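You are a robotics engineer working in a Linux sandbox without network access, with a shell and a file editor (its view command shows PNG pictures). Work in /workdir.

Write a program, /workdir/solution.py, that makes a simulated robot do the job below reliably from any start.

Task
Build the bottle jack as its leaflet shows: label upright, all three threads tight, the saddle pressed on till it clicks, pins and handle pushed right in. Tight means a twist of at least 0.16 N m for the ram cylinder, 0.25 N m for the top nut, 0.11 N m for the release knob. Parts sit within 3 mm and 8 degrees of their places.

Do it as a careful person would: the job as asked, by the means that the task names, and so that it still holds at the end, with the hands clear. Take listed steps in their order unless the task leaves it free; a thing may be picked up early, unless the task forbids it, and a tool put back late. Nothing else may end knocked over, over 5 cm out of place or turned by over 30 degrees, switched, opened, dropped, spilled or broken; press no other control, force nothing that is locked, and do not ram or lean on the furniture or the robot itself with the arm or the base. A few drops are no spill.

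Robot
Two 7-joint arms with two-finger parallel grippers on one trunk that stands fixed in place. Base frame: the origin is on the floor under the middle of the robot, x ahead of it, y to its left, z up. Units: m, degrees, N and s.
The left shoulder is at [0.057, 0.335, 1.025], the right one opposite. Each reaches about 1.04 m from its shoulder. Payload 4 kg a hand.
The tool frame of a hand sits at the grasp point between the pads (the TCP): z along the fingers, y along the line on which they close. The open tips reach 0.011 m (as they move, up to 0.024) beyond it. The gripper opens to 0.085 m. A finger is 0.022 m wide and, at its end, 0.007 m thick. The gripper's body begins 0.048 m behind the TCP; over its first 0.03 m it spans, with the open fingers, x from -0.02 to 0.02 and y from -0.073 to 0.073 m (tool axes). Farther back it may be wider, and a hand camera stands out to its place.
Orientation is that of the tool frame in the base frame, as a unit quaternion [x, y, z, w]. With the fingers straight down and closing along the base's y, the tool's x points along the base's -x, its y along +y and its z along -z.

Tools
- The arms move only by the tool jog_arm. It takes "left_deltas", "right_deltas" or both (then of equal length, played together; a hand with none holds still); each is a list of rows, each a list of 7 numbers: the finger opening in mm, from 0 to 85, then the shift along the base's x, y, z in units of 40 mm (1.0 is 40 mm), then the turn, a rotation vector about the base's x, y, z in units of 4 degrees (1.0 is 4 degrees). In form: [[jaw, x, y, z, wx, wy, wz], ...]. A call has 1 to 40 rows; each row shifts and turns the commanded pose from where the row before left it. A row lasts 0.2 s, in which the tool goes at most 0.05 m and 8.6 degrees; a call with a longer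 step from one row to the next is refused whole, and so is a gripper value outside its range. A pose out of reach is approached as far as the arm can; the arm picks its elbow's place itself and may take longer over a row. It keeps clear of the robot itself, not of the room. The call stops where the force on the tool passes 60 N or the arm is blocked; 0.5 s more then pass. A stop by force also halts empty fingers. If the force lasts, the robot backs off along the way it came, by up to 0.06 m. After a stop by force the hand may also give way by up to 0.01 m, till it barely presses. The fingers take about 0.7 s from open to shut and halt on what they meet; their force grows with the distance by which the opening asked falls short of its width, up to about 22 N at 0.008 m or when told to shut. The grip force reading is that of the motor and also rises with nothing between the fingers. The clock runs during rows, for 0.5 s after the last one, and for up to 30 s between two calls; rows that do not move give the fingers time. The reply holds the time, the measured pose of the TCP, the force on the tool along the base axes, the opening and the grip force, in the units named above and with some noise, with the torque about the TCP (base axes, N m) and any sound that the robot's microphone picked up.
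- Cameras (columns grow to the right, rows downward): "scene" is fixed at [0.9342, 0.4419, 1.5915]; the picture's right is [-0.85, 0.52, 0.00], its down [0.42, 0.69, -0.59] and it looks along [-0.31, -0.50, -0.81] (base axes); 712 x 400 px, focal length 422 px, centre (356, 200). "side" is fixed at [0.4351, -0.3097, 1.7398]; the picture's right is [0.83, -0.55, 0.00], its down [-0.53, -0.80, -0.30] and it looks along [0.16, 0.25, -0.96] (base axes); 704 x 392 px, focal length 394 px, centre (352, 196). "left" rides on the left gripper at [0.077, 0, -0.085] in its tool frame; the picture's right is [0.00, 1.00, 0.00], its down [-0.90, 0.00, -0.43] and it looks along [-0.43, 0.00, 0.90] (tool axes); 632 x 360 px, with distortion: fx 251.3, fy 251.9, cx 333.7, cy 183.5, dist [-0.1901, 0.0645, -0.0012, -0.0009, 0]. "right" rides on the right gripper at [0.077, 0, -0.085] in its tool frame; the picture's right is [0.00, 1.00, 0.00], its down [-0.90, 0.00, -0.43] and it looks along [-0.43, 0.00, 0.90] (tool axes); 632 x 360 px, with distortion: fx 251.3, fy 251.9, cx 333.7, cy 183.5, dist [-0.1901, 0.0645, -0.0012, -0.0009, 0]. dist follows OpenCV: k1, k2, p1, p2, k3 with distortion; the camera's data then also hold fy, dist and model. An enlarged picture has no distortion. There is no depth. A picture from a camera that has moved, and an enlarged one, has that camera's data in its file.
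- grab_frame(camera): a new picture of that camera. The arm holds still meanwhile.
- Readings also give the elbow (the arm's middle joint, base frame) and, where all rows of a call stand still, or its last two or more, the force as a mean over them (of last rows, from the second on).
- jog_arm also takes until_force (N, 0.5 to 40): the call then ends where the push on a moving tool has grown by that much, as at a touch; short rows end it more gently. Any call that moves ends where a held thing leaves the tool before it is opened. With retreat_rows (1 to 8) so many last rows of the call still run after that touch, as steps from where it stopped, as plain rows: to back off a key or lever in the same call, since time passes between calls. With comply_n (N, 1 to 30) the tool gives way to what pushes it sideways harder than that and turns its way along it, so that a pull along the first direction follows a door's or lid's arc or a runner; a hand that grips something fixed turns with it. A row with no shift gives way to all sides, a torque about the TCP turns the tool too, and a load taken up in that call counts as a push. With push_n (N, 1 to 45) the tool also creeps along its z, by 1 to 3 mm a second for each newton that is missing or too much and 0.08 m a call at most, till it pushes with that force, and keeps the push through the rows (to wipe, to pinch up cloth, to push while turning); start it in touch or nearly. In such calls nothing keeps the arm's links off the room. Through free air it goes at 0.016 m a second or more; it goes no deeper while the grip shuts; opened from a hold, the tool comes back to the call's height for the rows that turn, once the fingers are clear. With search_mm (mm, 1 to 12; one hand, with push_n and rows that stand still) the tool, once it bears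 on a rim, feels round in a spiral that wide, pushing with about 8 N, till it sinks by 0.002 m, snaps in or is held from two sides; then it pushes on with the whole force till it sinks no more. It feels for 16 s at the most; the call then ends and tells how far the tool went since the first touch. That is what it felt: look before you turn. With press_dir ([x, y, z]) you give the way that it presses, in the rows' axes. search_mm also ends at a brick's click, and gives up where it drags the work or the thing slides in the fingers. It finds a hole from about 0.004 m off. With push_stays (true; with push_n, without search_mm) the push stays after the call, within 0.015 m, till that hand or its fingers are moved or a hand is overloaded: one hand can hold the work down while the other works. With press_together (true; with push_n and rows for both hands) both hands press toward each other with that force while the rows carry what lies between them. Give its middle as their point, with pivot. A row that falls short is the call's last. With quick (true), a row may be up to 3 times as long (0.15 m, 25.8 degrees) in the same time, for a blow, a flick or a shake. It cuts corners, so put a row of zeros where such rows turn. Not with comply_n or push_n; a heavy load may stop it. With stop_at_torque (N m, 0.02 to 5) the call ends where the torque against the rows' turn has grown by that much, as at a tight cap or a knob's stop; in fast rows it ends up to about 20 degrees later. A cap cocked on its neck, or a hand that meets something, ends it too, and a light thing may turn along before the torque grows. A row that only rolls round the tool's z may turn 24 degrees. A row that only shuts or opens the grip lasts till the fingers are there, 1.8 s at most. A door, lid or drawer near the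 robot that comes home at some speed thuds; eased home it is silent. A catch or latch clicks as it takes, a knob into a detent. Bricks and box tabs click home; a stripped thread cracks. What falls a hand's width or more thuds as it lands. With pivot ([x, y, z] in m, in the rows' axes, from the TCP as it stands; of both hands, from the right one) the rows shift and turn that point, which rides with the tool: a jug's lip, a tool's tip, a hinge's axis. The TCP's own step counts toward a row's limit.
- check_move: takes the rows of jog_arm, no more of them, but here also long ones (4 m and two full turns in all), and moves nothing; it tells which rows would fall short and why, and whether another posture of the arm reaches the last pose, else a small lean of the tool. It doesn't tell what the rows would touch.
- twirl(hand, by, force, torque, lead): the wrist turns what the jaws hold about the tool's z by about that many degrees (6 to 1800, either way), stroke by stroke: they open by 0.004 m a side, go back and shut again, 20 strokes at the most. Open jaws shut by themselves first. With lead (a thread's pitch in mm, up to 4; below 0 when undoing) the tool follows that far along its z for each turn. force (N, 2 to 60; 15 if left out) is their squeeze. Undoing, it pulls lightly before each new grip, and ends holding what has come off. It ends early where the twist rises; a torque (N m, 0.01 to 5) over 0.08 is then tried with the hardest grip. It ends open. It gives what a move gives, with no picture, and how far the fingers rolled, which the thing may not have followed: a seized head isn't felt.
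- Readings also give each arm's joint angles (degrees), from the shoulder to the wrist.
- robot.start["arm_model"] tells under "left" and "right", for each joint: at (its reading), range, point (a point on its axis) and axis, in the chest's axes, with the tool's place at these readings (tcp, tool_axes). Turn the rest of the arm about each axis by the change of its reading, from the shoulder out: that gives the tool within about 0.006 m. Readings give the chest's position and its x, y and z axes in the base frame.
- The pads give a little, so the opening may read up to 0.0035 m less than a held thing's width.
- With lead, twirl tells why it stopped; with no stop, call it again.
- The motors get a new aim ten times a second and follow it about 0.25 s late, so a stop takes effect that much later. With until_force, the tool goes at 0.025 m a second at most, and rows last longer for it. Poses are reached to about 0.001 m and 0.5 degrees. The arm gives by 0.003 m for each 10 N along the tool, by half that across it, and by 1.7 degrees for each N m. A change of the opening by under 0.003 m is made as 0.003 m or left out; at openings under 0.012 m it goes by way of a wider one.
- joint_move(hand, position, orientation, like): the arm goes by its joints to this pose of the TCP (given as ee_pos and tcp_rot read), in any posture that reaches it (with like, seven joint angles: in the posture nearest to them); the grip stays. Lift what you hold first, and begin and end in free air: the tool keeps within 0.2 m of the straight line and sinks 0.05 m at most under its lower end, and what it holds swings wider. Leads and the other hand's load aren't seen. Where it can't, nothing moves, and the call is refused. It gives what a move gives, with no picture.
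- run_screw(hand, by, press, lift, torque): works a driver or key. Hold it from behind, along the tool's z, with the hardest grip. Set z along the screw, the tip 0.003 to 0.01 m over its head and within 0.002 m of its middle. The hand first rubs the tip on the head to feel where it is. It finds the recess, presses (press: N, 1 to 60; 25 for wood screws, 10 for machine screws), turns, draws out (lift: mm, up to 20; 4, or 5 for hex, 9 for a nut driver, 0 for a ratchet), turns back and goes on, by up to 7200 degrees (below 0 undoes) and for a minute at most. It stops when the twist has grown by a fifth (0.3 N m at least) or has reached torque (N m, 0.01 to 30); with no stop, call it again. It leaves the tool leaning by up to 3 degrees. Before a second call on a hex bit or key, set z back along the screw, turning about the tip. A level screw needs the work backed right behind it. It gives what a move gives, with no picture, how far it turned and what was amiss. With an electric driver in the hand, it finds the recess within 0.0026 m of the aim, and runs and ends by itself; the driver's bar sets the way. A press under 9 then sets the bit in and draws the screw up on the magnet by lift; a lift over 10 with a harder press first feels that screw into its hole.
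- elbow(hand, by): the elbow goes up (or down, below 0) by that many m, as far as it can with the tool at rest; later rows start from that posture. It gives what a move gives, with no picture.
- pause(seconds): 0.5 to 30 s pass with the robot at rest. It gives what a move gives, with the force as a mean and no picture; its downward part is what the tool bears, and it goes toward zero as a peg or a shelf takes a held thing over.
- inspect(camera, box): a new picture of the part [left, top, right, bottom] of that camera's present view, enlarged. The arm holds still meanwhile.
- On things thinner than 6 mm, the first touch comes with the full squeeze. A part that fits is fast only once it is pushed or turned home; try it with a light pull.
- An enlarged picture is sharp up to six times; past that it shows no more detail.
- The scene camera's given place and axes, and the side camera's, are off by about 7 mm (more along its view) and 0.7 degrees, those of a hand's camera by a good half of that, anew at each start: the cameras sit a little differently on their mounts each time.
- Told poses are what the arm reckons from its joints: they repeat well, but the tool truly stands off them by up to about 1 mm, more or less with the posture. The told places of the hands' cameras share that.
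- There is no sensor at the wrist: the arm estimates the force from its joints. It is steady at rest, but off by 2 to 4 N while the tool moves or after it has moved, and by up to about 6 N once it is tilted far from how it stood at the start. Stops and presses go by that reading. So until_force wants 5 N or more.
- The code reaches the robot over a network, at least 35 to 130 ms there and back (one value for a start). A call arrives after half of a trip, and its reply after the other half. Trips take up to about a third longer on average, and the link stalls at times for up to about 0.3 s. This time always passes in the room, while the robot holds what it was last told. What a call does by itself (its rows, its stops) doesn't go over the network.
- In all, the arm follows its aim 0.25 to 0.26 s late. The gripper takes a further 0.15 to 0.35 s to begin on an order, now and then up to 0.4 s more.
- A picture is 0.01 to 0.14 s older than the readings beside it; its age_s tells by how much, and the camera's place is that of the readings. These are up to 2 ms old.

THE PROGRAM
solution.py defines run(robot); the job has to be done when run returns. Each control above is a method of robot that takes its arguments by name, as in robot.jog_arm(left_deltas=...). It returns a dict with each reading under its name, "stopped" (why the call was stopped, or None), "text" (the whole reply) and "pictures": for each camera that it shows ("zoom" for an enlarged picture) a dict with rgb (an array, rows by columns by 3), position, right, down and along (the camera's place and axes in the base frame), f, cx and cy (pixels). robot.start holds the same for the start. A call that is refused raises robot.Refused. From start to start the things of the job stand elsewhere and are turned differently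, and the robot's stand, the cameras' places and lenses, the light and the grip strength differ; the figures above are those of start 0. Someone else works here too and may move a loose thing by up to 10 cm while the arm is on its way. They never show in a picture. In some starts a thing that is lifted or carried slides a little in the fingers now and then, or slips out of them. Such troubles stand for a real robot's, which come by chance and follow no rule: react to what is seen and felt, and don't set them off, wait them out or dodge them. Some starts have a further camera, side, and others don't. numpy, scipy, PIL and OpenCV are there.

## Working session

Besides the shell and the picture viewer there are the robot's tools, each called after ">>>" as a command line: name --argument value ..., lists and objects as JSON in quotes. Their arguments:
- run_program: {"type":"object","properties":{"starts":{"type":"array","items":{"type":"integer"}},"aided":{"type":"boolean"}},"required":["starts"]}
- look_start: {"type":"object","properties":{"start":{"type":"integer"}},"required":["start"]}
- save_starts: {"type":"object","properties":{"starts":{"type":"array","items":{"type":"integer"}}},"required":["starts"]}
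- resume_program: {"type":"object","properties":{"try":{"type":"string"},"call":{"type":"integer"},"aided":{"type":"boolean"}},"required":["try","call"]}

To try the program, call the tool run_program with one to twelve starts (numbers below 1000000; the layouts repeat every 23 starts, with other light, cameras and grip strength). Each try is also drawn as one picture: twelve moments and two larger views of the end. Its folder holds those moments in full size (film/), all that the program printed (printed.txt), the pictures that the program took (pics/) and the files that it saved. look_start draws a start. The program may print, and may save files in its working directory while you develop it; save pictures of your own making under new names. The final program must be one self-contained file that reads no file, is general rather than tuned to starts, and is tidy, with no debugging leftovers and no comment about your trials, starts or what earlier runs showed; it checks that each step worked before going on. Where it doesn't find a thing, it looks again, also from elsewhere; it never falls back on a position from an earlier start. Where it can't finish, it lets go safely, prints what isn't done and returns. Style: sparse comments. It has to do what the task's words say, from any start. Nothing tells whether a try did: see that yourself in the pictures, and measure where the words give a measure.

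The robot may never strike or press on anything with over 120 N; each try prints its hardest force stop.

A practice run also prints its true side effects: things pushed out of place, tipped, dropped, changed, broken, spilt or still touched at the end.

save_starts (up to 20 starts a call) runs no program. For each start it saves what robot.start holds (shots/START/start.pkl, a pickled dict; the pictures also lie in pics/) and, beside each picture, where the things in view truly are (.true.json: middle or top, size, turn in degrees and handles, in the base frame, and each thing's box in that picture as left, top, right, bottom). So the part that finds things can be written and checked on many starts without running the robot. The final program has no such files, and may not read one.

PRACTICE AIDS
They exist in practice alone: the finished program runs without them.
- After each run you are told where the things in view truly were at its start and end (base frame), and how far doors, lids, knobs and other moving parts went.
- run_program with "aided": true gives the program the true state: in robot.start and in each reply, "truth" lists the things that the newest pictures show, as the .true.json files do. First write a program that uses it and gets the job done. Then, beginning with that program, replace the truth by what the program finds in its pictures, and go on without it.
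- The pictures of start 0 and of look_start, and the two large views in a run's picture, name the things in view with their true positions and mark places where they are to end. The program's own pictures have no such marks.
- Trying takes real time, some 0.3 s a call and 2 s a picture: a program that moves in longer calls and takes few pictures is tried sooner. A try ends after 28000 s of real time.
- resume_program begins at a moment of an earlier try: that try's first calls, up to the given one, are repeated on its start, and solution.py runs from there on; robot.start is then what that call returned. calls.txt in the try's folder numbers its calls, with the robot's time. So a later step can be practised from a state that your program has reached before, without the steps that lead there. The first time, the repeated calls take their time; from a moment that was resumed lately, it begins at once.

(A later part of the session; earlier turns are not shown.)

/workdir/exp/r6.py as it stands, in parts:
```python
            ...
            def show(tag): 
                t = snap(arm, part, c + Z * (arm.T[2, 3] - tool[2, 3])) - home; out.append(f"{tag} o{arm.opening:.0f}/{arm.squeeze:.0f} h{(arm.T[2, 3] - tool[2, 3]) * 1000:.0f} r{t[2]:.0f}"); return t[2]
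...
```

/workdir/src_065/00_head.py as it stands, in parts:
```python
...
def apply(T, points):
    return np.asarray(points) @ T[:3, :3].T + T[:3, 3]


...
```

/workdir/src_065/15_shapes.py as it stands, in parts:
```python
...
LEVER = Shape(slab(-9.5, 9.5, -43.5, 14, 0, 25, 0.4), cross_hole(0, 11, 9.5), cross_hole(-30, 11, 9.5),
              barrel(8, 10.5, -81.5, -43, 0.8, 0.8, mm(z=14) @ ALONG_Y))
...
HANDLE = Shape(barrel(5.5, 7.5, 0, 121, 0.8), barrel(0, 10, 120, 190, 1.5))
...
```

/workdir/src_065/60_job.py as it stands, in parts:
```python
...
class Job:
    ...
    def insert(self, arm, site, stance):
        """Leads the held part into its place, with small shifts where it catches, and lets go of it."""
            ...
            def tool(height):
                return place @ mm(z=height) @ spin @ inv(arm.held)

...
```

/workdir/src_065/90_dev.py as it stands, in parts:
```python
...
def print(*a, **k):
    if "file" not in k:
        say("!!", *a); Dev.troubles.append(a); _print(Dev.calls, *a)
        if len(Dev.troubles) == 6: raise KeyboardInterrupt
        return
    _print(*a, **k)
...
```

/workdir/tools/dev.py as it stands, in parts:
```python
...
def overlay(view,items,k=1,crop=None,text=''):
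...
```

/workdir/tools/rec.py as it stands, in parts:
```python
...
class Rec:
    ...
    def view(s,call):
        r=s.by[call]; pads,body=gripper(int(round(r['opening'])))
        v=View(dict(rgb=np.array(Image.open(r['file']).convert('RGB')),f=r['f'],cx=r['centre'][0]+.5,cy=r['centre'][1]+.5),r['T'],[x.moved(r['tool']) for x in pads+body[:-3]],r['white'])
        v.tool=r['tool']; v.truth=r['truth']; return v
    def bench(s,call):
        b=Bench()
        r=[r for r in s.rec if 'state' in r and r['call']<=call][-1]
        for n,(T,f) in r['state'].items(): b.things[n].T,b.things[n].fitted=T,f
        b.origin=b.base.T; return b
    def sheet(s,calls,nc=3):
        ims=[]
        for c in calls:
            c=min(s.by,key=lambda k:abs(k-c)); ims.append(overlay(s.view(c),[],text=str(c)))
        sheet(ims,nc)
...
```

```bash
cd /workdir && cat tools/rec.py tools/dev.py tools/replan.py; cat src/00_head.py | sed -n 1,329p
```

```text
import sys,os
sys.path.insert(0,'/workdir/tools')
from dev import *
class Rec:
    def __init__(s,run):
        s.dir=sorted(glob.glob('/workdir/runs/*_start*'))[-1] if run=='-' else sorted(glob.glob(f'/workdir/runs/{run}*'))[0]
        s.rec=pickle.load(open(s.dir+'/rec.pkl','rb'))
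        fs=sorted(glob.glob(s.dir+'/pics/*_zoom.png'),key=lambda f:int(os.path.basename(f).split('_')[0]))
        s.shots=[r for r in s.rec if r['kind']=='shot']
        if len(fs)!=len(s.shots): print('count',len(fs),len(s.shots))
        for r,f in zip(s.shots[::-1],fs[::-1]): r['file']=f
        s.by={r['call']:r for r in s.shots}
    def view(s,call):
        r=s.by[call]; pads,body=gripper(int(round(r['opening'])))
        v=View(dict(rgb=np.array(Image.open(r['file']).convert('RGB')),f=r['f'],cx=r['centre'][0]+.5,cy=r['centre'][1]+.5),r['T'],[x.moved(r['tool']) for x in pads+body[:-3]],r['white'])
        v.tool=r['tool']; v.truth=r['truth']; return v
    def bench(s,call):
        b=Bench()
        r=[r for r in s.rec if 'state' in r and r['call']<=call][-1]
        for n,(T,f) in r['state'].items(): b.things[n].T,b.things[n].fitted=T,f
        b.origin=b.base.T; return b
    def sheet(s,calls,nc=3):
        ims=[]
        for c in calls:
            c=min(s.by,key=lambda k:abs(k-c)); ims.append(overlay(s.view(c),[],text=str(c)))
        sheet(ims,nc)
if __name__=='__main__':
    Rec(sys.argv[1]).sheet([int(a) for a in sys.argv[2:]],min(3,len(sys.argv)-2))
def mosaics(R,call):
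    out=[]; pads,body=gripper(85)
    for r in [r for r in R.rec if r['kind']=='mosaic' and r['call']<=call][-2:]:
        rgb=cv2.imdecode(r['png'],1); v=View(dict(rgb=rgb,f=r['f'],cx=r['centre'][0]+.5,cy=r['centre'][1]+.5),r['T'],[x.moved(r['tool']) for x in pads+body[:-3]],r['white'])
        v.blank=np.unpackbits(r['blank'])[:rgb.shape[0]*rgb.shape[1]].reshape(rgb.shape[:2])>0; out.append(v)
    return out
import sys,glob,pickle,numpy as np
from PIL import Image,ImageDraw
np.set_printoptions(precision=3, suppress=True, linewidth=200)
for f in sorted(glob.glob('/workdir/src/[0-8]*.py')): exec(compile(open(f).read(),f,'exec'))
def overlay(view,items,k=1,crop=None,text=''):
    im=Image.fromarray(view.rgb).resize((view.size[0]*k,view.size[1]*k),Image.BICUBIC); d=ImageDraw.Draw(im)
    for it in items:
        T,e=it[1],it[0]
        if isinstance(e,Shape): e=e.seen(T,view.eye,view.screens+list(it[2] if len(it)>2 else []))
        uv=(view.project(apply(T,e.at))[0]+0.5)*k
        for u,v in uv: d.rectangle([u-1,v-1,u,v],fill=(0,255,0))
    if crop: im=im.crop([c*k for c in crop])
    if view.size[0]==632: im=im.rotate(180)
    ImageDraw.Draw(im).text((3,3),text,fill=(255,255,0))
    return im
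def sheet(ims,nc=3,out='/tmp/m.png',scale=1):
    w=max(i.size[0] for i in ims); h=max(i.size[1] for i in ims)
    W=Image.new('RGB',(w*nc,h*((len(ims)+nc-1)//nc)))
    for j,im in enumerate(ims): W.paste(im,((j%nc)*w,(j//nc)*h))
    if scale!=1: W=W.resize((int(W.size[0]*scale),int(W.size[1]*scale)),Image.LANCZOS)
    W.save(out)
def show(T): return f"{(pos(T)*1000).round(2)} rv {np.degrees(rotvec(T)).round(2)}"
from scipy.optimize import least_squares
def toolpose(pic): return camera_pose(pic)@inv(MOUNT)
def mkview(e,D=None):
    D=EYE if D is None else D
    tool=toolpose(e['pic']); pads,body=gripper(int(round(e['w']*1000)))
    v=View(e['pic'],tool@D@MOUNT,[s.moved(tool) for s in pads+body[:-3]]); v.tool=tool
    return v
import builtins
def dimfit(build,P,free,T,views,give,cam=False,spreads=(2,1.2,.7,.4,.25,.2),others=(),eps=0.3,D=None,quiet=False):
    """free dims + pose (+ camera correction) + per-picture shift"""
    P=dict(P); D=EYE.copy() if D is None else D; T0=T.copy(); P0=dict(P)
    groups={}; gi=[groups.setdefault(tuple(np.round(pos(v.tool),3)),len(groups)) for v in views]
    E=np.zeros((len(groups),3))
    for sp in np.repeat(spreads,2):
        sh=build(**P); rows=[]; rhs=[]; ws=[]
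        dd=[]
        for k in free:
            for h in (0.003,-0.003):
                s2=build(**{**P,k:P[k]+h})
                if len(s2.at)==len(sh.at): break
            dd.append((s2.at-sh.at)/h)
        index={tuple(a):i for i,a in enumerate(np.c_[sh.at,sh.along])}
        n=6+len(free)+6+3*len(groups); sc=[]
        for v,g in zip(views,gi):
            if cam: v.T=v.tool@D@MOUNT
            base=v.T.copy(); v.T=shift(E[g])@v.T
            e=sh.seen(T,v.eye,[*v.screens,*others]); ins=v.lay(T,e)[4]
            J,off,w,sure=match(v,T,e,sp*MM); v.T=base
            if not len(off): continue
            ids=np.array([index[tuple(a)] for a in np.c_[e.at,e.along][ins]])
            A=np.zeros((len(off),n)); A[:,:6]=J
            for j,d in enumerate(dd): A[:,6+j]=(J[:,:3]*d[ids]).sum(1)
            if cam:
                M=inv(v.tool@D)@T; pl=J[:,:3]@M[:3,:3].T; at=apply(M,e.at[ins]); A[:,6+len(free):12+len(free)]=-np.c_[pl,np.cross(at,pl)]
            A[:,12+len(free)+3*g:15+len(free)+3*g]=-J[:,:3]@T[:3,:3].T
            rows.append(A); rhs.append(off); ws.append(w*sure/(6*MM*(sp*MM)**2)); sc.append(w@sure/w.sum())
        A=np.vstack(rows); b=np.concatenate(rhs); w=np.concatenate(ws)
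        pr=1/np.r_[np.maximum(give,1e-6),[3.]*len(free),slack(4,4,4,.5,.5,.5),[eps*MM]*E.size]**2
        x0=np.r_[twist_of(inv(T0)@T),[P[k]-P0[k] for k in free],twist_of(D),E.ravel()]
        H=A.T@(A*w[:,None])+np.diag(pr); x=np.linalg.solve(H,A.T@(w*b)-pr*x0)
        T=T@from_twist(x[:6])
        for j,k in enumerate(free): P[k]+=x[6+j]
        if cam: D=D@from_twist(x[6+len(free):12+len(free)])
        E+=x[12+len(free):].reshape(-1,3)
    sd=np.sqrt(np.diag(np.linalg.inv(H)))
    if not quiet:
        print('T',show(T),'score',np.round(sc,2)); print('  ',' '.join(f"{k}={P[k]:.2f}({sd[6+j]:.2f})" for j,k in enumerate(free)))
        if cam: print('D',show(D),'\nE',(E*1000).round(2).tolist())
    return P,T,D
def sift_calib(es,eps=0.25):
    sift=cv2.SIFT_create(contrastThreshold=0.008,enable_precise_upscale=True); F=[]; groups={}
    for e in es:
        v=mkview(e); g=cv2.cvtColor(v.rgb,cv2.COLOR_RGB2GRAY)
        k,d=sift.detectAndCompute(g,None); uv=np.array([p.pt for p in k]); sz=np.array([p.size for p in k])
        ray=unit(np.c_[(uv-v.centre)/v.f,np.ones(len(uv))])
        ok=~hidden(v.eye+ray@v.T[:3,:3].T*0.3,v.eye,v.screens)&(sz/v.f<0.02)
        d=np.sqrt(d/d.sum(1,keepdims=True))
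        F.append((groups.setdefault(tuple(np.round(pos(v.tool),3)),len(groups)),v.tool,ray[ok]@MOUNT[:3,:3].T,d[ok]))
    M=[]
    for i,a in enumerate(F):
        for b in F[:i]:
            if a[0]==b[0]: continue
            s=a[3]@b[3].T; j=s.argmax(1); o=np.sort(s,1); good=(np.sqrt(2-2*o[:,-1].clip(0,1))<0.8*np.sqrt(2-2*o[:,-2].clip(0,1)))&(s.argmax(0)[j]==np.arange(len(j)))
            for k in np.flatnonzero(good): M.append((a[0],b[0],a[1],b[1],a[2][k],b[2][j[k]]))
    ga,gb,Ta,Tb,ra,rb=map(np.array,zip(*M)); n=len(groups)
    def res(x,full=False):
        D=from_twist(x[:6]); E=x[6:].reshape(-1,3); c=apply(D,pos(MOUNT))
        def f(T,r,g): return T[:,:3,:3]@c+T[:,:3,3]+E[g], np.einsum('nij,nj->ni',T[:,:3,:3],r@D[:3,:3].T)
        (oa,da),(ob,db)=f(Ta,ra,ga),f(Tb,rb,gb); nn=unit(np.cross(da,db))
        r=((oa-ob)*nn).sum(1)
        if full:
            t=(np.cross(ob-oa,db)*nn).sum(1)/np.linalg.norm(np.cross(da,db),axis=1); return r,oa+da*t[:,None]
        return r
    x=np.zeros(6+3*n); pr=np.r_[slack(4,4,4,.5,.5,.5),[eps*MM]*(3*n)]
    for s in (6,3,1.5,.7,.4,.25,.2,.2):
        r,Pt=res(x,True); w=((Pt[:,2]>0.72)&(Pt[:,2]<1.05))/(1+(r/(s*MM))**2)/(s*MM)
        o=least_squares(lambda x:np.r_[res(x)*w,x/pr],x,x_scale=pr); x=o.x
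    r,Pt=res(x,True); inl=abs(r)<0.5*MM
    sd=np.sqrt(np.diag(np.linalg.inv(o.jac.T@o.jac)))
    print('matches',len(r),'inl',inl.sum(),'rms',r[inl].std()*1000,'D',show(from_twist(x[:6])),'sd',sd[:3]*1000,np.degrees(sd[3:6])); print('E',(x[6:]*1000).round(2).reshape(-1,3).tolist())
    z=Pt[inl][:,2]; print('z hist',[(round(b,4),c) for c,b in zip(*np.histogram(z,np.arange(.73,.765,.001))) if c>8])
    return from_twist(x[:6])
def rectify(v,T,ext,ppm=8,grid=5,text=''):
    """picture of the plane z=0 of T; ext=(x0,x1,y0,y1) mm; x to the right, y up"""
    x0,x1,y0,y1=ext; xs=x0+(np.arange(int((x1-x0)*ppm))+.5)/ppm; ys=y1-(np.arange(int((y1-y0)*ppm))+.5)/ppm
    G=np.stack([*np.meshgrid(xs,ys),np.zeros((len(ys),len(xs)))],-1)*MM
    uv=v.project(apply(T,G))[0].astype(np.float32)
    im=Image.fromarray(cv2.remap(v.rgb,uv,None,cv2.INTER_CUBIC)); d=ImageDraw.Draw(im)
    for x in np.arange(np.ceil(x0/grid)*grid,x1,grid):
        for y in np.arange(np.ceil(y0/grid)*grid,y1,grid):
            u,w=(x-x0)*ppm-.5,(y1-y)*ppm-.5; d.line([u-2,w,u+2,w],fill=(0,255,0)); d.line([u,w-2,u,w+2],fill=(0,255,0))
        if x%(2*grid)==0: d.text(((x-x0)*ppm-5,im.size[1]-11),f'{x:.0f}',fill=(0,255,255))
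    for y in np.arange(np.ceil(y0/grid/2)*grid*2,y1,grid*2): d.text((1,(y1-y)*ppm-6),f'{y:.0f}',fill=(0,255,255))
    d.text((25,2),text,fill=(255,255,0))
    return im
def sweep(views,T,rs,zs,n=72):
    a=np.arange(n)*2*np.pi/n; R,Zs,A=np.meshgrid(rs,zs,a); acc=np.zeros(R.shape[:2]); cnt=np.zeros(R.shape[:2])
    P=apply(T,np.stack([R*np.cos(A),R*np.sin(A),Zs],-1)*MM); Tn=np.stack([-np.sin(A),np.cos(A),0*A],-1)@T[:3,:3].T
    for v in views:
        uv=v.project(P)[0]; t=unit(v.project(P+Tn*1e-4)[0]-uv); ins=v.inside(uv)
        m=uv.reshape(len(zs),-1,2).astype(np.float32)
        gx,gy=(cv2.remap(g,m,None,cv2.INTER_LINEAR).reshape(*R.shape,3) for g in v.slopes(0))
        ac=np.linalg.norm(gx*t[...,1:]-gy*t[...,:1],axis=-1); al=np.linalg.norm(gx*t[...,:1]+gy*t[...,1:],axis=-1)
        s=np.sqrt(np.maximum(ac-4*al,0)); acc+=(s*ins).sum(-1); cnt+=ins.sum(-1)
    return acc/np.maximum(cnt,20)
def profile(views,T,rr,zr,search=2,ppm=12,text='',top=10):
    from scipy.ndimage import maximum_filter
    rs=np.arange(*rr,0.4); zs=np.arange(*zr,0.5)
    for st in ((search/2,search/4,.2,.1) if search else ()):
        c=[(np.sort(sweep(views,T@mm(x*st,y*st),rs,zs,36).ravel())[-6:].mean(),x,y) for x in(-1,0,1) for y in(-1,0,1)]
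        _,x,y=max(c); T=T@mm(x*st,y*st)
    rs=np.arange(*rr,0.1); zs=np.arange(*zr,0.2); S=sweep(views,T,rs,zs)
    pk=np.argwhere((S==maximum_filter(S,(7,7)))&(S>0.4*S.max())); pk=sorted(pk,key=lambda p:-S[tuple(p)])[:top]
    print(text,(pos(T)*1000).round(2),' '.join(f"({rs[j]:.1f},{zs[i]:.1f}):{S[i,j]:.1f}" for i,j in sorted(pk,key=lambda p:-p[1])))
    im=cv2.applyColorMap((S[::-1]/S.max()*255).astype(np.uint8),cv2.COLORMAP_INFERNO)[...,::-1]
    im=Image.fromarray(im).resize((int((rr[1]-rr[0])*ppm),int((zr[1]-zr[0])*ppm)),Image.BILINEAR); d=ImageDraw.Draw(im)
    for r in range(int(np.ceil(rr[0]/5)*5),int(rr[1]),5):
        d.text(((r-rr[0])*ppm,im.size[1]-11),str(r),fill=(0,255,255))
        for z in range(int(np.ceil(zr[0]/5)*5),int(zr[1]),5): d.point(((r-rr[0])*ppm,(zr[1]-z)*ppm),fill=(0,255,0)); d.text((0,(zr[1]-z)*ppm-5),str(z),fill=(0,255,255))
    d.text((25,2),text,fill=(255,255,0))
    return im
def load_survey(run):
    d=pickle.load(open(f'{run}/survey.pkl','rb')); vs=[]
    for n in('left','right'):
        e=d[n]; pads,body=gripper(85)
        v=View(dict(rgb=e['rgb'],f=e['f'],cx=e['centre'][0]+.5,cy=e['centre'][1]+.5),e['T'],[s.moved(e['tool']) for s in pads+body[:-3]]); v.blank=e['blank']; vs.append(v)
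    return vs,d['truth']
def sureplot(v,shape,T,others=(),k=2,spread=0.3,text=''):
    e=shape.seen(T,v.eye,[*v.screens,*others]); ins=v.lay(T,e)[4]; J,off,w,sure=match(v,T,e,spread*MM)
    im=Image.fromarray(v.rgb).resize((v.size[0]*k,v.size[1]*k),Image.BICUBIC); d=ImageDraw.Draw(im)
    uv=(v.project(apply(T,e.at[ins]))[0]+.5)*k
    for (x,y),s in zip(uv,sure): d.rectangle([x-1,y-1,x,y],fill=(int(255*(1-s)),int(255*s),0 if s>.3 else 255))
    if len(uv):
        c=(uv.min(0)+uv.max(0))/2; h=np.ptp(uv,axis=0)/2+25; im=im.crop([*(c-h).astype(int),*(c+h).astype(int)])
    im=im.rotate(180); ImageDraw.Draw(im).text((3,3),text,fill=(255,255,0)); return im
import sys; sys.path.insert(0,'tools')
from fake import *
def load(run,call):
    d=pickle.load(open(f'runs/{run}/state_{call}.pkl','rb')); R=Fake(0); R.start.update(d['start']); job=R.job=Job(R); R.width=0
    job.bench.origin=d['origin']
    for n,v in d['things'].items(): vars(job.bench.things[n]).update(v)
    for a,v in zip(job.arms,d['arms']):
        vars(a).update(v); P,s=a.linkage.postures([a.aim]); a.q=P[s.argmin(),0]; a.T=a.aim; R.set(a,a.T,a.q)
    return R,job,job.bench.things[d['part']]
if __name__=='__main__':
    np.set_printoptions(suppress=True,linewidth=200)
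    R,job,part=load(sys.argv[1],int(sys.argv[2])); m=job.plan(part); arm=m.pick.arm
    Bench.spot=lambda *a:None; R.width=m.pick.hold.width
    jm=R.joint_move
    def j(hand,position,orientation,like):
        if hand==arm.name: print(np.round(like),np.round(position,3),np.round(Rotation.from_quat(orientation).as_matrix()[:,2],2),np.round(Rotation.from_quat(orientation).as_matrix()[:,0],2))
        return jm(hand,position,orientation,like)
    R.joint_move=j; job.take(part,m.start,m.pick); print('taken',arm.q.round(),pos(arm.T).round(3)); job.travel(arm,m.place.postures[:,-1],m.place.look); print(arm.linkage.range.T)
"""Builds the bottle jack with two arms, finding and checking every part by fitting its edges in pictures."""
import re
from collections import namedtuple
from contextlib import suppress
from functools import cached_property, lru_cache
from itertools import product

import cv2
import numpy as np
from scipy.linalg import block_diag
from scipy.spatial.transform import Rotation

MM = 0.001
X, Y, Z = np.eye(3)


# ---------------------------------------------------------------- geometry

def unit(v):
    v = np.asarray(v, float)
    return v / np.maximum(np.linalg.norm(v, axis=-1, keepdims=True), 1e-12)


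def norm(v):
    return float(np.linalg.norm(v))


def wrap(degrees, period=360):
    return (degrees + period / 2) % period - period / 2


def shift(x=0.0, y=0.0, z=0.0):
    T = np.eye(4)
    T[:3, 3] = x if np.ndim(x) else (x, y, z)
    return T


def mm(x=0.0, y=0.0, z=0.0):
    return shift(x * MM, y * MM, z * MM)


def turn(axis, degrees, about=(0, 0, 0)):
    T = np.eye(4)
    T[:3, :3] = cv2.Rodrigues(unit(axis) * np.radians(degrees))[0]
    T[:3, 3] = about - T[:3, :3] @ about
    return T


def frame(p, y, z):
    """The pose at p with that z axis and a y axis as near to y as it can be."""
    z = unit(z)
    x = unit(np.cross(y, z))
    T = shift(p)
    T[:3, :3] = np.c_[x, np.cross(z, x), z]
    return T


def inv(T):
    out = np.eye(4)
    out[:3, :3] = T[:3, :3].T
    out[:3, 3] = -T[:3, :3].T @ T[:3, 3]
    return out


def apply(T, points):
    return np.asarray(points) @ T[:3, :3].T + T[:3, 3]


def pos(T):
    return T[:3, 3].copy()


def yaw_of(T):
    return np.degrees(np.arctan2(T[1, 0], T[0, 0]))


def angle(a, b):
    return float(np.degrees(np.arccos(np.clip(unit(a) @ unit(b), -1, 1))))


def rotvec(R):
    return Rotation.from_matrix(R[:3, :3]).as_rotvec()


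def twist_of(T):
    return np.r_[T[:3, 3], rotvec(T)]


def from_twist(v):
    T = shift(v[:3])
    T[:3, :3] = cv2.Rodrigues(np.array(v[3:], float))[0]
    return T


def blend(A, B, t):
    T = from_twist(np.r_[0, 0, 0, rotvec(B[:3, :3] @ A[:3, :3].T) * t]) @ A
    T[:3, 3] = pos(A) + (pos(B) - pos(A)) * t
    return T


def apart(A, B):
    """Distance and angle in degrees between two poses."""
    return norm(pos(A) - pos(B)), np.degrees(norm(rotvec(inv(A) @ B)))


def adjoint(T):
    R = T[:3, :3]
    return np.block([[R, np.cross(pos(T), R.T).T], [0 * R, R]])


def slack(F, along, about):
    """Weighs a small motion by how far, in mm and degrees, it may go along and about the axes of F."""
    return adjoint(inv(F)) / np.r_[np.ones(3) * along * MM, np.ones(3) * np.radians(about)][:, None]


EYE = np.eye(4)
ALONG_X = turn(Y, 90)
ALONG_Y = turn(X, -90)


class Solid:
    """A box (three half sizes) or a tube (inner radius, outer radius, half length) about the origin of T."""

    def __init__(self, T, size, tube=False):
        self.T, self.size, self.tube = T, np.asarray(size, float), tube
        self.radius = norm(self.size[1:] if tube else self.size)
        half = np.abs(T[:3, :3]) @ (self.size[[1, 1, 2]] if tube else self.size)
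        self.low, self.high = T[:3, 3] - half, T[:3, 3] + half

    def moved(self, T):
        return Solid(T @ self.T, self.size, self.tube)

    def local(self, points):
        return (points - self.T[:3, 3]) @ self.T[:3, :3]

    def distance(self, points):
        p = self.local(points)
        if self.tube:
            inner, outer, half = self.size
            r = np.hypot(p[:, 0], p[:, 1])
            d = np.c_[np.maximum(r - outer, inner - r) if inner else r - outer, np.abs(p[:, 2]) - half]
        else:
            d = np.abs(p) - self.size
        return np.linalg.norm(np.maximum(d, 0), axis=1) + np.minimum(d.max(1), 0)

    def hides(self, points, eye, skin=0.7 * MM):
        p = self.local(points)
        d = self.local(eye) - p + 1e-12
        axes = [2] if self.tube else [0, 1, 2]
        half = np.maximum(self.size[axes] - skin, 0.2 * MM)
        a, b = (-half - p[:, axes]) / d[:, axes], (half - p[:, axes]) / d[:, axes]
        near, far = np.maximum(np.minimum(a, b).max(1), 0), np.minimum(np.maximum(a, b).min(1), 1)
        if not self.tube:
            return near < far
        dd = (d[:, :2] ** 2).sum(1)
        mid = -(p[:, :2] * d[:, :2]).sum(1) / dd
        miss = (p[:, :2] ** 2).sum(1) - mid ** 2 * dd
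        out = np.sqrt(np.maximum((self.size[1] - skin) ** 2 - miss, 0) / dd)
        near, far = np.maximum(near, mid - out), np.minimum(far, mid + out)
        if not self.size[0]:
            return near < far
        bore = np.sqrt(np.maximum((self.size[0] + skin) ** 2 - miss, 0) / dd)
        return (near < far) & ((near < mid - bore) | (far > mid + bore))

    def surface(self, spacing):
        def ticks(half):
            return np.linspace(-half, half, int(np.ceil(2 * half / spacing)) + 1)
        if not self.tube:
            grid = np.stack(np.meshgrid(*map(ticks, self.size)), -1).reshape(-1, 3)
            return apply(self.T, grid[(np.abs(grid) > self.size - 1e-9).any(1)])
        inner, outer, half = self.size
        radii = (inner + outer) / 2 + ticks((outer - inner) / 2)
        circles = [(outer, z) for z in ticks(half)] + [(r, z) for r in radii[:-1] for z in (-half, half)]
        return apply(self.T, np.concatenate([circle(r, z, int(6.3 * r / spacing) + 1) for r, z in circles]))


def circle(r, z, count):
    a = np.arange(count) * 2 * np.pi / count
    return np.c_[r * np.cos(a), r * np.sin(a), np.full(count, z)]


def block(x0, x1, y0, y1, z0, z1, T=EYE):
    return Solid(T @ mm((x0 + x1) / 2, (y0 + y1) / 2, (z0 + z1) / 2), np.abs([x1 - x0, y1 - y0, z1 - z0]) * MM / 2)


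def tube(inner, outer, z0, z1, T=EYE):
    return Solid(T @ mm(z=(z0 + z1) / 2), np.array([inner, outer, (z1 - z0) / 2]) * MM, True)


def hidden(points, eye, solids):
    out = np.zeros(len(points), bool)
    if not len(points):
        return out
    middle = points.mean(0)
    reach = np.sqrt(((points - middle) ** 2).sum(1).max())
    ray = eye - middle
    for s in solids:
        c = s.T[:3, 3] - middle
        if norm(c - ray * np.clip(c @ ray / (ray @ ray), 0, 1)) < reach + s.radius:
            out |= s.hides(points, eye)
    return out


def clearance(points, solids, reach):
    """The distance of each point from the nearest solid, up to reach."""
    flat = points.reshape(-1, 3)
    order = np.argsort(flat[:, 2])
    flat = flat[order]
    x, y, z = np.ascontiguousarray(flat.T)
    low, high = flat.min(0) - reach, flat.max(0) + reach
    nearest = np.full(len(flat), reach)
    for s in solids:
        if (s.low < high).all() and (s.high > low).all():
            (x0, y0, z0), (x1, y1, z1) = s.low - reach, s.high + reach
            a, b = np.searchsorted(z, (z0, z1))
            i = a + np.flatnonzero((x[a:b] > x0) & (x[a:b] < x1) & (y[a:b] > y0) & (y[a:b] < y1))
            if len(i):
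                nearest[i] = np.minimum(nearest[i], s.distance(flat[i]))
    out = np.empty(len(flat))
    out[order] = nearest
    return out.reshape(points.shape[:-1])


Edges = namedtuple("Edges", "at along weight")


class Shape:
    """Skins, for their creases and outlines, and plain solids, for what they hide or hit. Sizes are in mm."""

    def __init__(self, *pieces):
        pieces = [p for piece in pieces for p in (piece if isinstance(piece, list) else [piece])]
        self.solids = [p for p in pieces if isinstance(p, Solid)]
        skins = [p for p in pieces if not isinstance(p, Solid)]
        self.at, self.along, self.length, self.left, self.right = map(np.concatenate, zip(*skins))
        self.levels = [(normals * self.at).sum(1) for normals in (self.left, self.right)]
        self.sharp = (self.left * self.right).sum(1) < 0.85
        self.hull = np.concatenate([s.surface(6 * MM) for s in self.solids])
        self.centre = (self.hull.min(0) + self.hull.max(0)) / 2
        self.radius = np.linalg.norm(self.at - self.centre, axis=1).max()

    def placed(self, T):
        return [s.moved(T) for s in self.solids]

    def seen(self, T, eye, others=(), count=None):
        """The edges that show from eye, in the shape's own frame; with count, about that many samples of them."""
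        local = apply(inv(T), eye)
        a, b = (normals @ local > level for normals, level in zip((self.left, self.right), self.levels))
        i = np.flatnonzero((a != b) | (self.sharp & a))
        weight = self.length[i] * np.where(a[i] != b[i], 1.0, 0.5)
        if count and count < len(i):
            i = i[np.searchsorted(np.cumsum(weight), (np.arange(count) + 0.5) / count * weight.sum())]
            weight = np.full(count, weight.sum() / count)
        shows = ~hidden(self.at[i], local, self.solids) & ~hidden(apply(T, self.at[i]), eye, others)
        return Edges(self.at[i[shows]], self.along[i[shows]], weight[shows])


def loft(rings, T=EYE, spacing=2.5 * MM):
    """Edge samples of the skin over closed rings, each with the normals of the faces on its two sides."""
    v = apply(T, np.array(rings) * MM)
    nxt = np.roll(v, -1, 1)
    face = unit(np.cross(nxt[1:] - v[:-1], v[1:] - nxt[:-1]))
    start = np.r_[v[1:-1].reshape(-1, 3), v[:-1].reshape(-1, 3)]
    end = np.r_[nxt[1:-1].reshape(-1, 3), v[1:].reshape(-1, 3)]
    left = np.r_[face[:-1].reshape(-1, 3), face.reshape(-1, 3)]
    right = np.r_[face[1:].reshape(-1, 3), np.roll(face, 1, 1).reshape(-1, 3)]
    length = np.linalg.norm(end - start, axis=1)
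    count = np.where((left * right).sum(1) < 0.9999, np.ceil(length / spacing), 0).astype(int)
    i = np.repeat(np.arange(len(count)), count)
    t = (np.arange(len(i)) - (np.cumsum(count) - count)[i] + 0.5) / count[i]
    return start[i] + (end - start)[i] * t[:, None], unit(end - start)[i], length[i] / count[i], left[i], right[i]


def lathe(profile, T=EYE, sides=48):
    """The profile (radius, height) runs outward along the bottom, up the outside and inward along the top."""
    return loft([circle(r, z, sides) for r, z in profile], T)


def prism(outline, z0, z1, bevel=0.0, T=EYE):
    outline = np.array(outline, float)
    middle = (outline.min(0) + outline.max(0)) / 2
    half = outline.max(0) - middle
    inset = middle + (outline - middle) * (1 - bevel / half)
    levels = [(outline * 0 + middle, z0), (inset, z0), (outline, z0 + bevel),
              (outline, z1 - bevel), (inset, z1), (outline * 0 + middle, z1)]
    if not bevel:
        levels = levels[:2] + levels[4:]
    return loft([np.c_[o, np.full(len(o), z)] for o, z in levels], T)


def rectangle(x0, x1, y0, y1, radius=0.0):
    corners = [(x1 - radius, y1 - radius), (x0 + radius, y1 - radius), (x0 + radius, y0 + radius), (x1 - radius, y0 + radius)]
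    arc = np.radians(np.linspace(0, 90, 7) if radius else [0])
    return [(x + radius * np.cos(a + k * np.pi / 2), y + radius * np.sin(a + k * np.pi / 2))
            for k, (x, y) in enumerate(corners) for a in arc]


def barrel(inner, outer, z0, z1, bevel=0.0, mouth=0.0, T=EYE):
    middle = (inner + outer) / 2 if inner else 0
    profile = [(middle, z0), (outer - bevel, z0), (outer, z0 + bevel), (outer, z1 - bevel), (outer - bevel, z1)]
    if inner:
        profile += [(inner + mouth, z1), (inner, z1 - mouth), (inner, z0 + mouth), (inner + mouth, z0)]
    profile.append((middle, z0 if inner else z1))
    profile = [p for p, before in zip(profile, [None] + profile) if p != before]
    return [lathe(profile, T), tube(inner, outer, z0, z1, T)]


def slab(x0, x1, y0, y1, z0, z1, bevel=0.0, radius=0.0):
    return [prism(rectangle(x0, x1, y0, y1, radius), z0, z1, bevel), block(x0, x1, y0, y1, z0, z1)]


def mouth(radius, bevel, T):
    """The rim of a hole that goes down T's z axis."""
    return lathe([(radius + 2, 0), (radius + bevel, 0), (radius, -bevel), (radius, -2)], T, 32)


def cross_hole(y, z, half):
    return [mouth(5.4, 1, mm(side * half, y, z) @ turn(Y, side * 90)) for side in (-1, 1)]


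def clevis_head(y, z0, z1):
    outline = [(10, -z0), (-10, -z0), (-10, 2 - z1), (-8, -z1), (8, -z1), (10, 2 - z1)]
    return [prism(outline, -6, 6, 0.4, mm(0, y) @ turn(Z, 90) @ ALONG_Y), block(-6, 6, y - 10, y + 10, z0, z1),
            *cross_hole(y, z1 - 11, 6)]


def torus(middle, thick):
    a = np.radians(np.arange(-1, 17) * 22.5)
    return [lathe(np.c_[middle + thick * np.cos(a), thick + thick * np.sin(a)]),
            tube(middle - thick, middle + thick, 0, 2 * thick)]
```

```bash
cd /workdir && export OMP_NUM_THREADS=1 OPENBLAS_NUM_THREADS=1 && cat > /tmp/a.py <<'E'
import sys; sys.path.insert(0,'tools')
from rec import *
R=Rec('065_start13')
ims=[]
L=[r for r in R.rec if r['kind']=='load' and r['call']>=669][0]
v=R.view(L['call']); T=v.tool@L['held']
ims.append(overlay(v,[],k=1,text='raw')); ims.append(overlay(v,[(HANDLE,T)],k=1,text='model'))
v2=R.view(671); b=R.bench(671)
ims.append(overlay(v2,[],k=1)); ims.append(overlay(v2,[(HANDLE,v2.tool@L['held']),(LEVER,b.things['lever'].T)],k=1))
sheet(ims,2,scale=1.4)
print([ (t['name'],t['centre'],t.get('size'),t['yaw'],t['tilt']) for t in v.truth if 'handle' in t['name'] or 'lever' in t['name']])
print(show(T), show(L['held']))
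E
python3 /tmp/a.py
```

```text
[('pump lever', [0.599, -0.144, 0.826], [0.096, 0.021, 0.025], -90.0, 0), ('jack handle', [0.598, -0.297, 0.829], [0.19, 0.02, 0.02], -90.0, 3)]
[ 598.26 -201.17  835.67] rv [ 73.14  72.43 -66.81] [65.47 -0.09 12.4 ] rv [ -0.05 -85.95   0.01]
```

View /tmp/m.png

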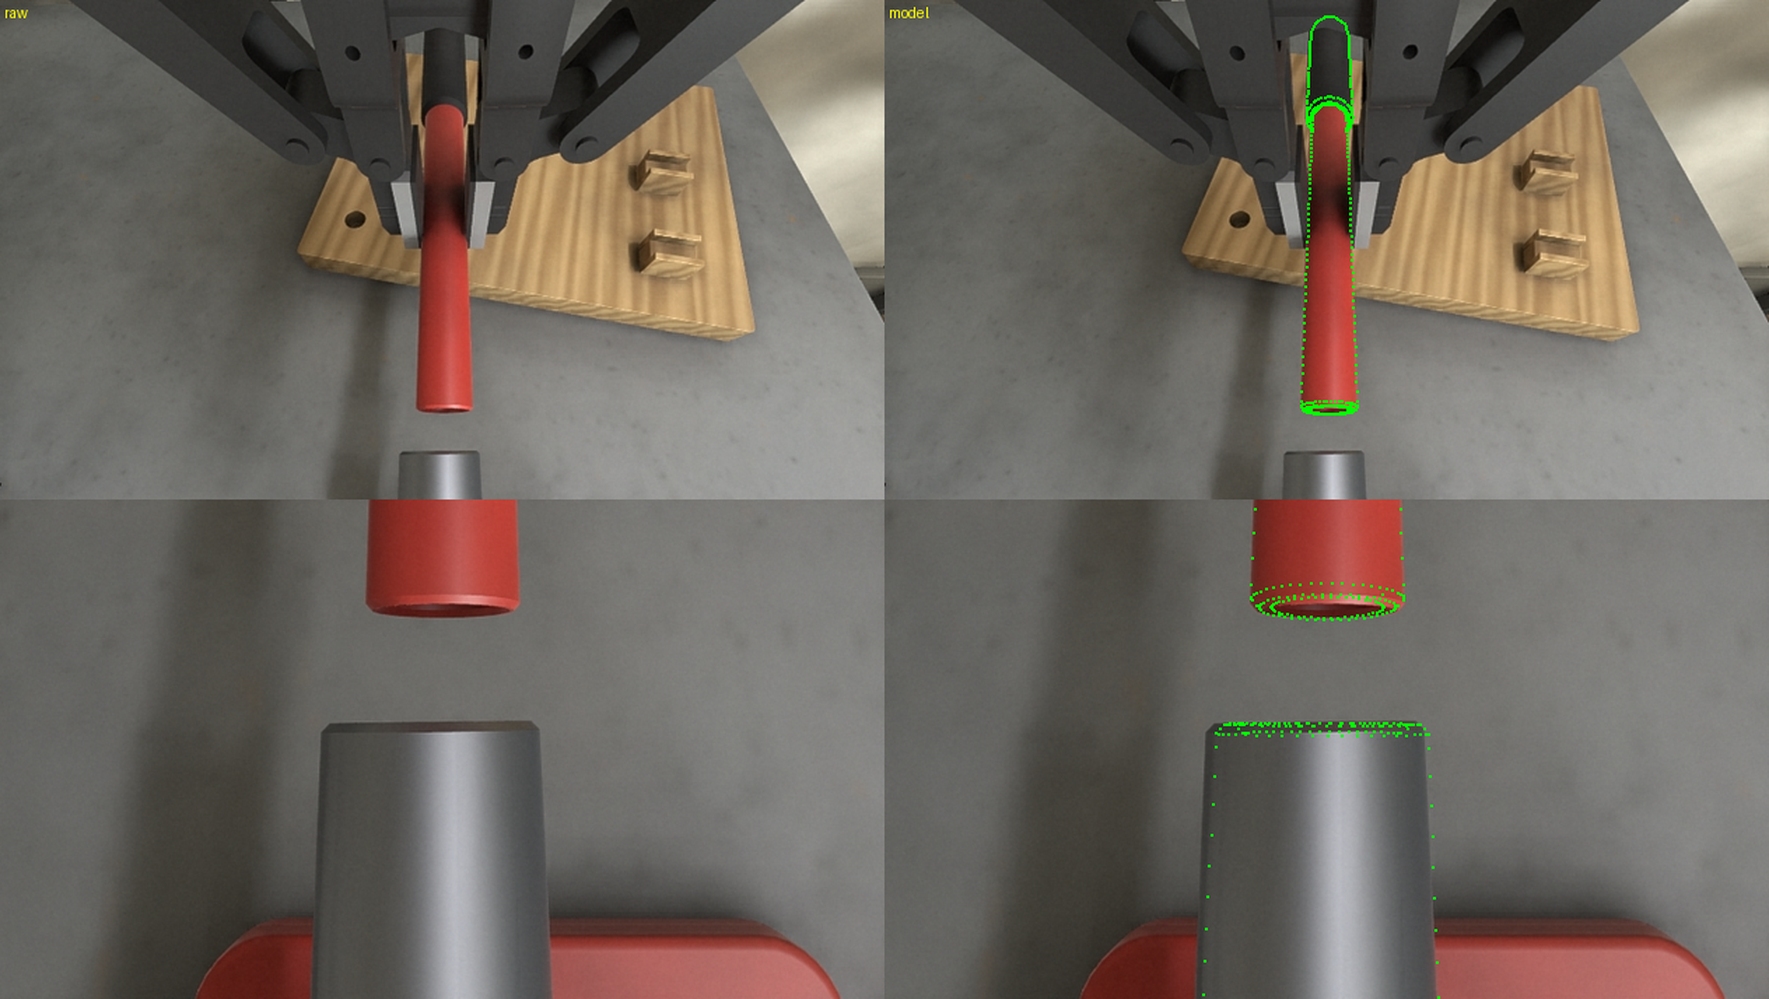

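```bash
cd /workdir && export OMP_NUM_THREADS=1 OPENBLAS_NUM_THREADS=1 && for r in runs/06[2-5]* runs/05[6-9]*; do if grep -q "INSTALL handle" $r/log.txt 2>/dev/null; then echo "== $r $(grep -A400 'INSTALL handle' $r/log.txt | grep -c 'load handle')"; grep -A400 "INSTALL handle" $r/log.txt | grep "PLAN\|spot handle\|load handle\|place" | head -4 | cut -c11-130; fi; done; cat > /tmp/a.py <<'E'
import sys; sys.path.insert(0,'tools')
from rec import *
R=Rec('065_start13')
v=R.view(669); print([t for t in v.truth if 'handle' in t['name']])
v=R.view(637); print([t for t in v.truth if 'handle' in t['name']])
E
python3 /tmp/a.py
```

```text
== runs/062_start10 3
 PLAN handle to goal right tilt 0/0 w15 cost 2.5 0s
  spot handle s0.55/0.56x10 moved [ 0.5 -0.7  0. ] e[ 0.5  0.2 -0.6] y-3 t4
   load handle True s0.6/0.6x14 slid [ 0.5 -0.   1.3] [-0.   2.3 -0. ] e[ 0.6  0.6 -2.3] y-88 t4
   place s0.79/0.79x1 [ 0.1 -1.3  0.2] [ 0.8  0.8 -0.3]
== runs/065_start13 10
 PLAN handle to goal right tilt 0/0 w15 cost 2.5 1s
  spot handle s0.63/0.64x10 moved [ 0.9 -0.2  0. ] e[ 0.8  1.3 -0.5] y-12 t4
   load handle True s0.52/0.63x14 slid [ 0.7 -0.   1.1] [-0.  4. -0.] e[ 0.   1.1 -1.4] y-90 t2
   place s0.74/0.74x1 [ 0.9 -0.9  0.8] [ 0.4  0.9 -0.2]
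== runs/065_start2 1
 PLAN handle to goal right tilt 0/0 w15 cost 2.3 0s
  spot handle s0.54/0.54x10 moved [-0. -0.  0.] e[-0.2 -0.4 -0.6] y10 t4
   load handle True s0.52/0.59x14 slid [ 2.3 -0.   2. ] [ 0.  4. -0.] e[ 0.4  0.1 -2.3] y-91 t2
   place s0.71/0.71x1 [ 0.5 -0.9  1.2] [0.4 1.3 0.9]
== runs/065_start22 1
 PLAN handle to goal right tilt 0/0 w15 cost 2.5 0s
  spot handle s0.59/0.59x10 moved [-0.9  1.8  0. ] e[ 0.1 -0.8 -0.4] y-5 t4
   load handle True s0.51/0.57x14 slid [ 0.8 -0.   1.2] [ 0.   2.2 -0. ] e[ 0.   0.4 -2.2] y-83 t1
   place s0.8/0.8x1 [ 0.8 -0.3 -0.3] [0.8 1.2 0.4]
== runs/065_start3 8
 PLAN handle to goal right tilt 0/0 w15 cost 2.2 0s
  spot handle s0.6/0.6x10 moved [0.2 1.1 0. ] e[ 0.3 -0.4 -0.5] y-14 t4
   load handle True s0.42/0.55x14 slid [ 1.3 -0.   0.8] [0.  3.1 0.1] e[-0.8  0.7 -1. ] y-93 t2
   place s0.72/0.72x1 [ 0.6 -0.9 -0. ] [-0.3  1.1  0.6]
== runs/065_start7 1
 PLAN handle to goal right tilt 0/0 w15 cost 2.3 0s
  spot handle s0.54/0.56x10 moved [-0.5  0.8  0.1] e[ 0.4  0.2 -0.4] y9 t4
   load handle True s0.61/0.65x14 slid [ 0.6 -0.   0.9] [ 0.   1.5 -0. ] e[-0.1  0.2 -0.8] y-88 t2
   place s0.72/0.72x1 [ 1.1 -1.   0.8] [0.4 1.5 0.1]
== runs/065_start9 12
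 PLAN handle to goal right tilt 0/0 w15 cost 2.4 0s
  spot handle s0.55/0.56x10 moved [-0.3 -0.7 -0. ] e[-0.8  0.  -0.6] y7 t4
   load handle True s0.56/0.65x14 slid [-0.   0.1  1.3] [0.  3.7 0. ] e[-0.1 -0.5 -1.7] y-84 t3
   place s0.68/0.68x1 [ 0.5 -1.5 -0.6] [ 1.7  0.4 -0.1]
== runs/057_start1 1
 PLAN handle to goal right tilt 0/0 w15 cost 2.2 0s
  spot handle s0.54/0.54x10 moved [-0.6  0.8 -0. ] e[-0.4  0.3 -0.4] y7 t4
   load handle True s0.56/0.59x14 slid [ 0.7 -0.   1.1] [-0.   2.1  0.1] e[-0.6  0.8 -1.3] y-90 t4
   place s0.86/0.86x1 [ 0.7 -0.8  0. ] [ 1.1  1.2 -0. ]
== runs/057_start14 8
 PLAN handle to goal right tilt 0/0 w15 cost 2.4 0s
  spot handle s0.53/0.53x10 moved [0.7 0.3 0. ] e[ 0.5  0.3 -0.6] y-2 t4
 PLAN handle to goal right tilt 1/0 w15 cost 0.6 0s
  spot handle s0.42/0.42x10 moved [-1.6  1.2  0.1] e[ 3.5  2.3 -1.4] y-147 t13
== runs/057_start20 3
 PLAN handle to goal right tilt 0/0 w15 cost 2.5 0s
  spot handle s0.59/0.59x10 moved [ 0.4 -0.3  0. ] e[-0.   0.1 -0.6] y-2 t4
   load handle True s0.55/0.6x14 slid [ 0.8 -0.   1.1] [ 0.   1.8 -0.1] e[ 0.   0.7 -1.1] y-86 t3
   place s0.73/0.73x1 [ 0.8 -1.1 -0.9] [1.3 1.  0.2]
[{'name': 'jack handle', 'centre': [0.598, -0.297, 0.829], 'size': [0.19, 0.02, 0.02], 'yaw': -90.0, 'tilt': 3, 'foot_top_z': [0.818, 0.84]}]
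[{'name': 'jack handle', 'centre': [0.531, -0.427, 0.778], 'size': [0.19, 0.02, 0.02], 'yaw': -12.0, 'tilt': 4, 'foot_top_z': [0.767, 0.789]}]
```

```bash
cd /workdir && export OMP_NUM_THREADS=1 OPENBLAS_NUM_THREADS=1 && cat > /tmp/a.py <<'E'
import sys; sys.path.insert(0,'tools')
from rec import *
ims=[]
for run in ['065_start13','065_start9','065_start2','065_start7','065_start22','065_start3']:
    R=Rec(run)
    L=[r for r in R.rec if r['kind']=='load' and r['name']=='handle'][0]
    v=R.view(L['call']); T=v.tool@L['held']
    t=[t for t in v.truth if 'handle' in t['name']][0]
    print(run,L['call'],show(L['held']),'model c',(apply(T,HANDLE.centre)*1000).round(1),'pitch',np.degrees(np.arcsin(T[2,2])).round(2),t['centre'],t['foot_top_z'],t['tilt'])
    if len(ims)<3:
        im=overlay(v,[(HANDLE,T)],k=4); w,h=im.size; ims.append(im.crop((w//2-200,0,w//2+200,h)))
sheet(ims,3)
E
python3 /tmp/a.py
```

```text
065_start13 651 [65.06  0.   18.03] rv [  0. -90.  -0.] model c [ 598.1 -297.6  827.7] pitch -0.03 [0.598, -0.298, 0.828] [0.817, 0.839] 2
065_start9 847 [65.18  0.   18.81] rv [  0. -90.  -0.] model c [ 692.8 -261.5  827.6] pitch -0.11 [0.693, -0.261, 0.828] [0.817, 0.839] 3
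065_start2 769 [65.07  0.   19.05] rv [  0. -90.  -0.] model c [ 595.4 -198.2  827.7] pitch 0.1 [0.595, -0.196, 0.828] [0.816, 0.839] 2
065_start7 621 [64.47  0.   18.62] rv [  0. -90.   0.] model c [ 705.  -329.4  828.1] pitch 0.27 [0.705, -0.329, 0.828] [0.817, 0.84] 2
065_start22 861 [65.21  0.   18.3 ] rv [  0. -90.   0.] model c [ 693.1 -261.4  828.1] pitch -0.08 [0.693, -0.261, 0.829] [0.818, 0.839] 1
065_start3 765 [65.26  0.   18.21] rv [ -0. -90.   0.] model c [ 584.2 -199.6  827.8] pitch 0.15 [0.585, -0.199, 0.828] [0.817, 0.84] 2
```

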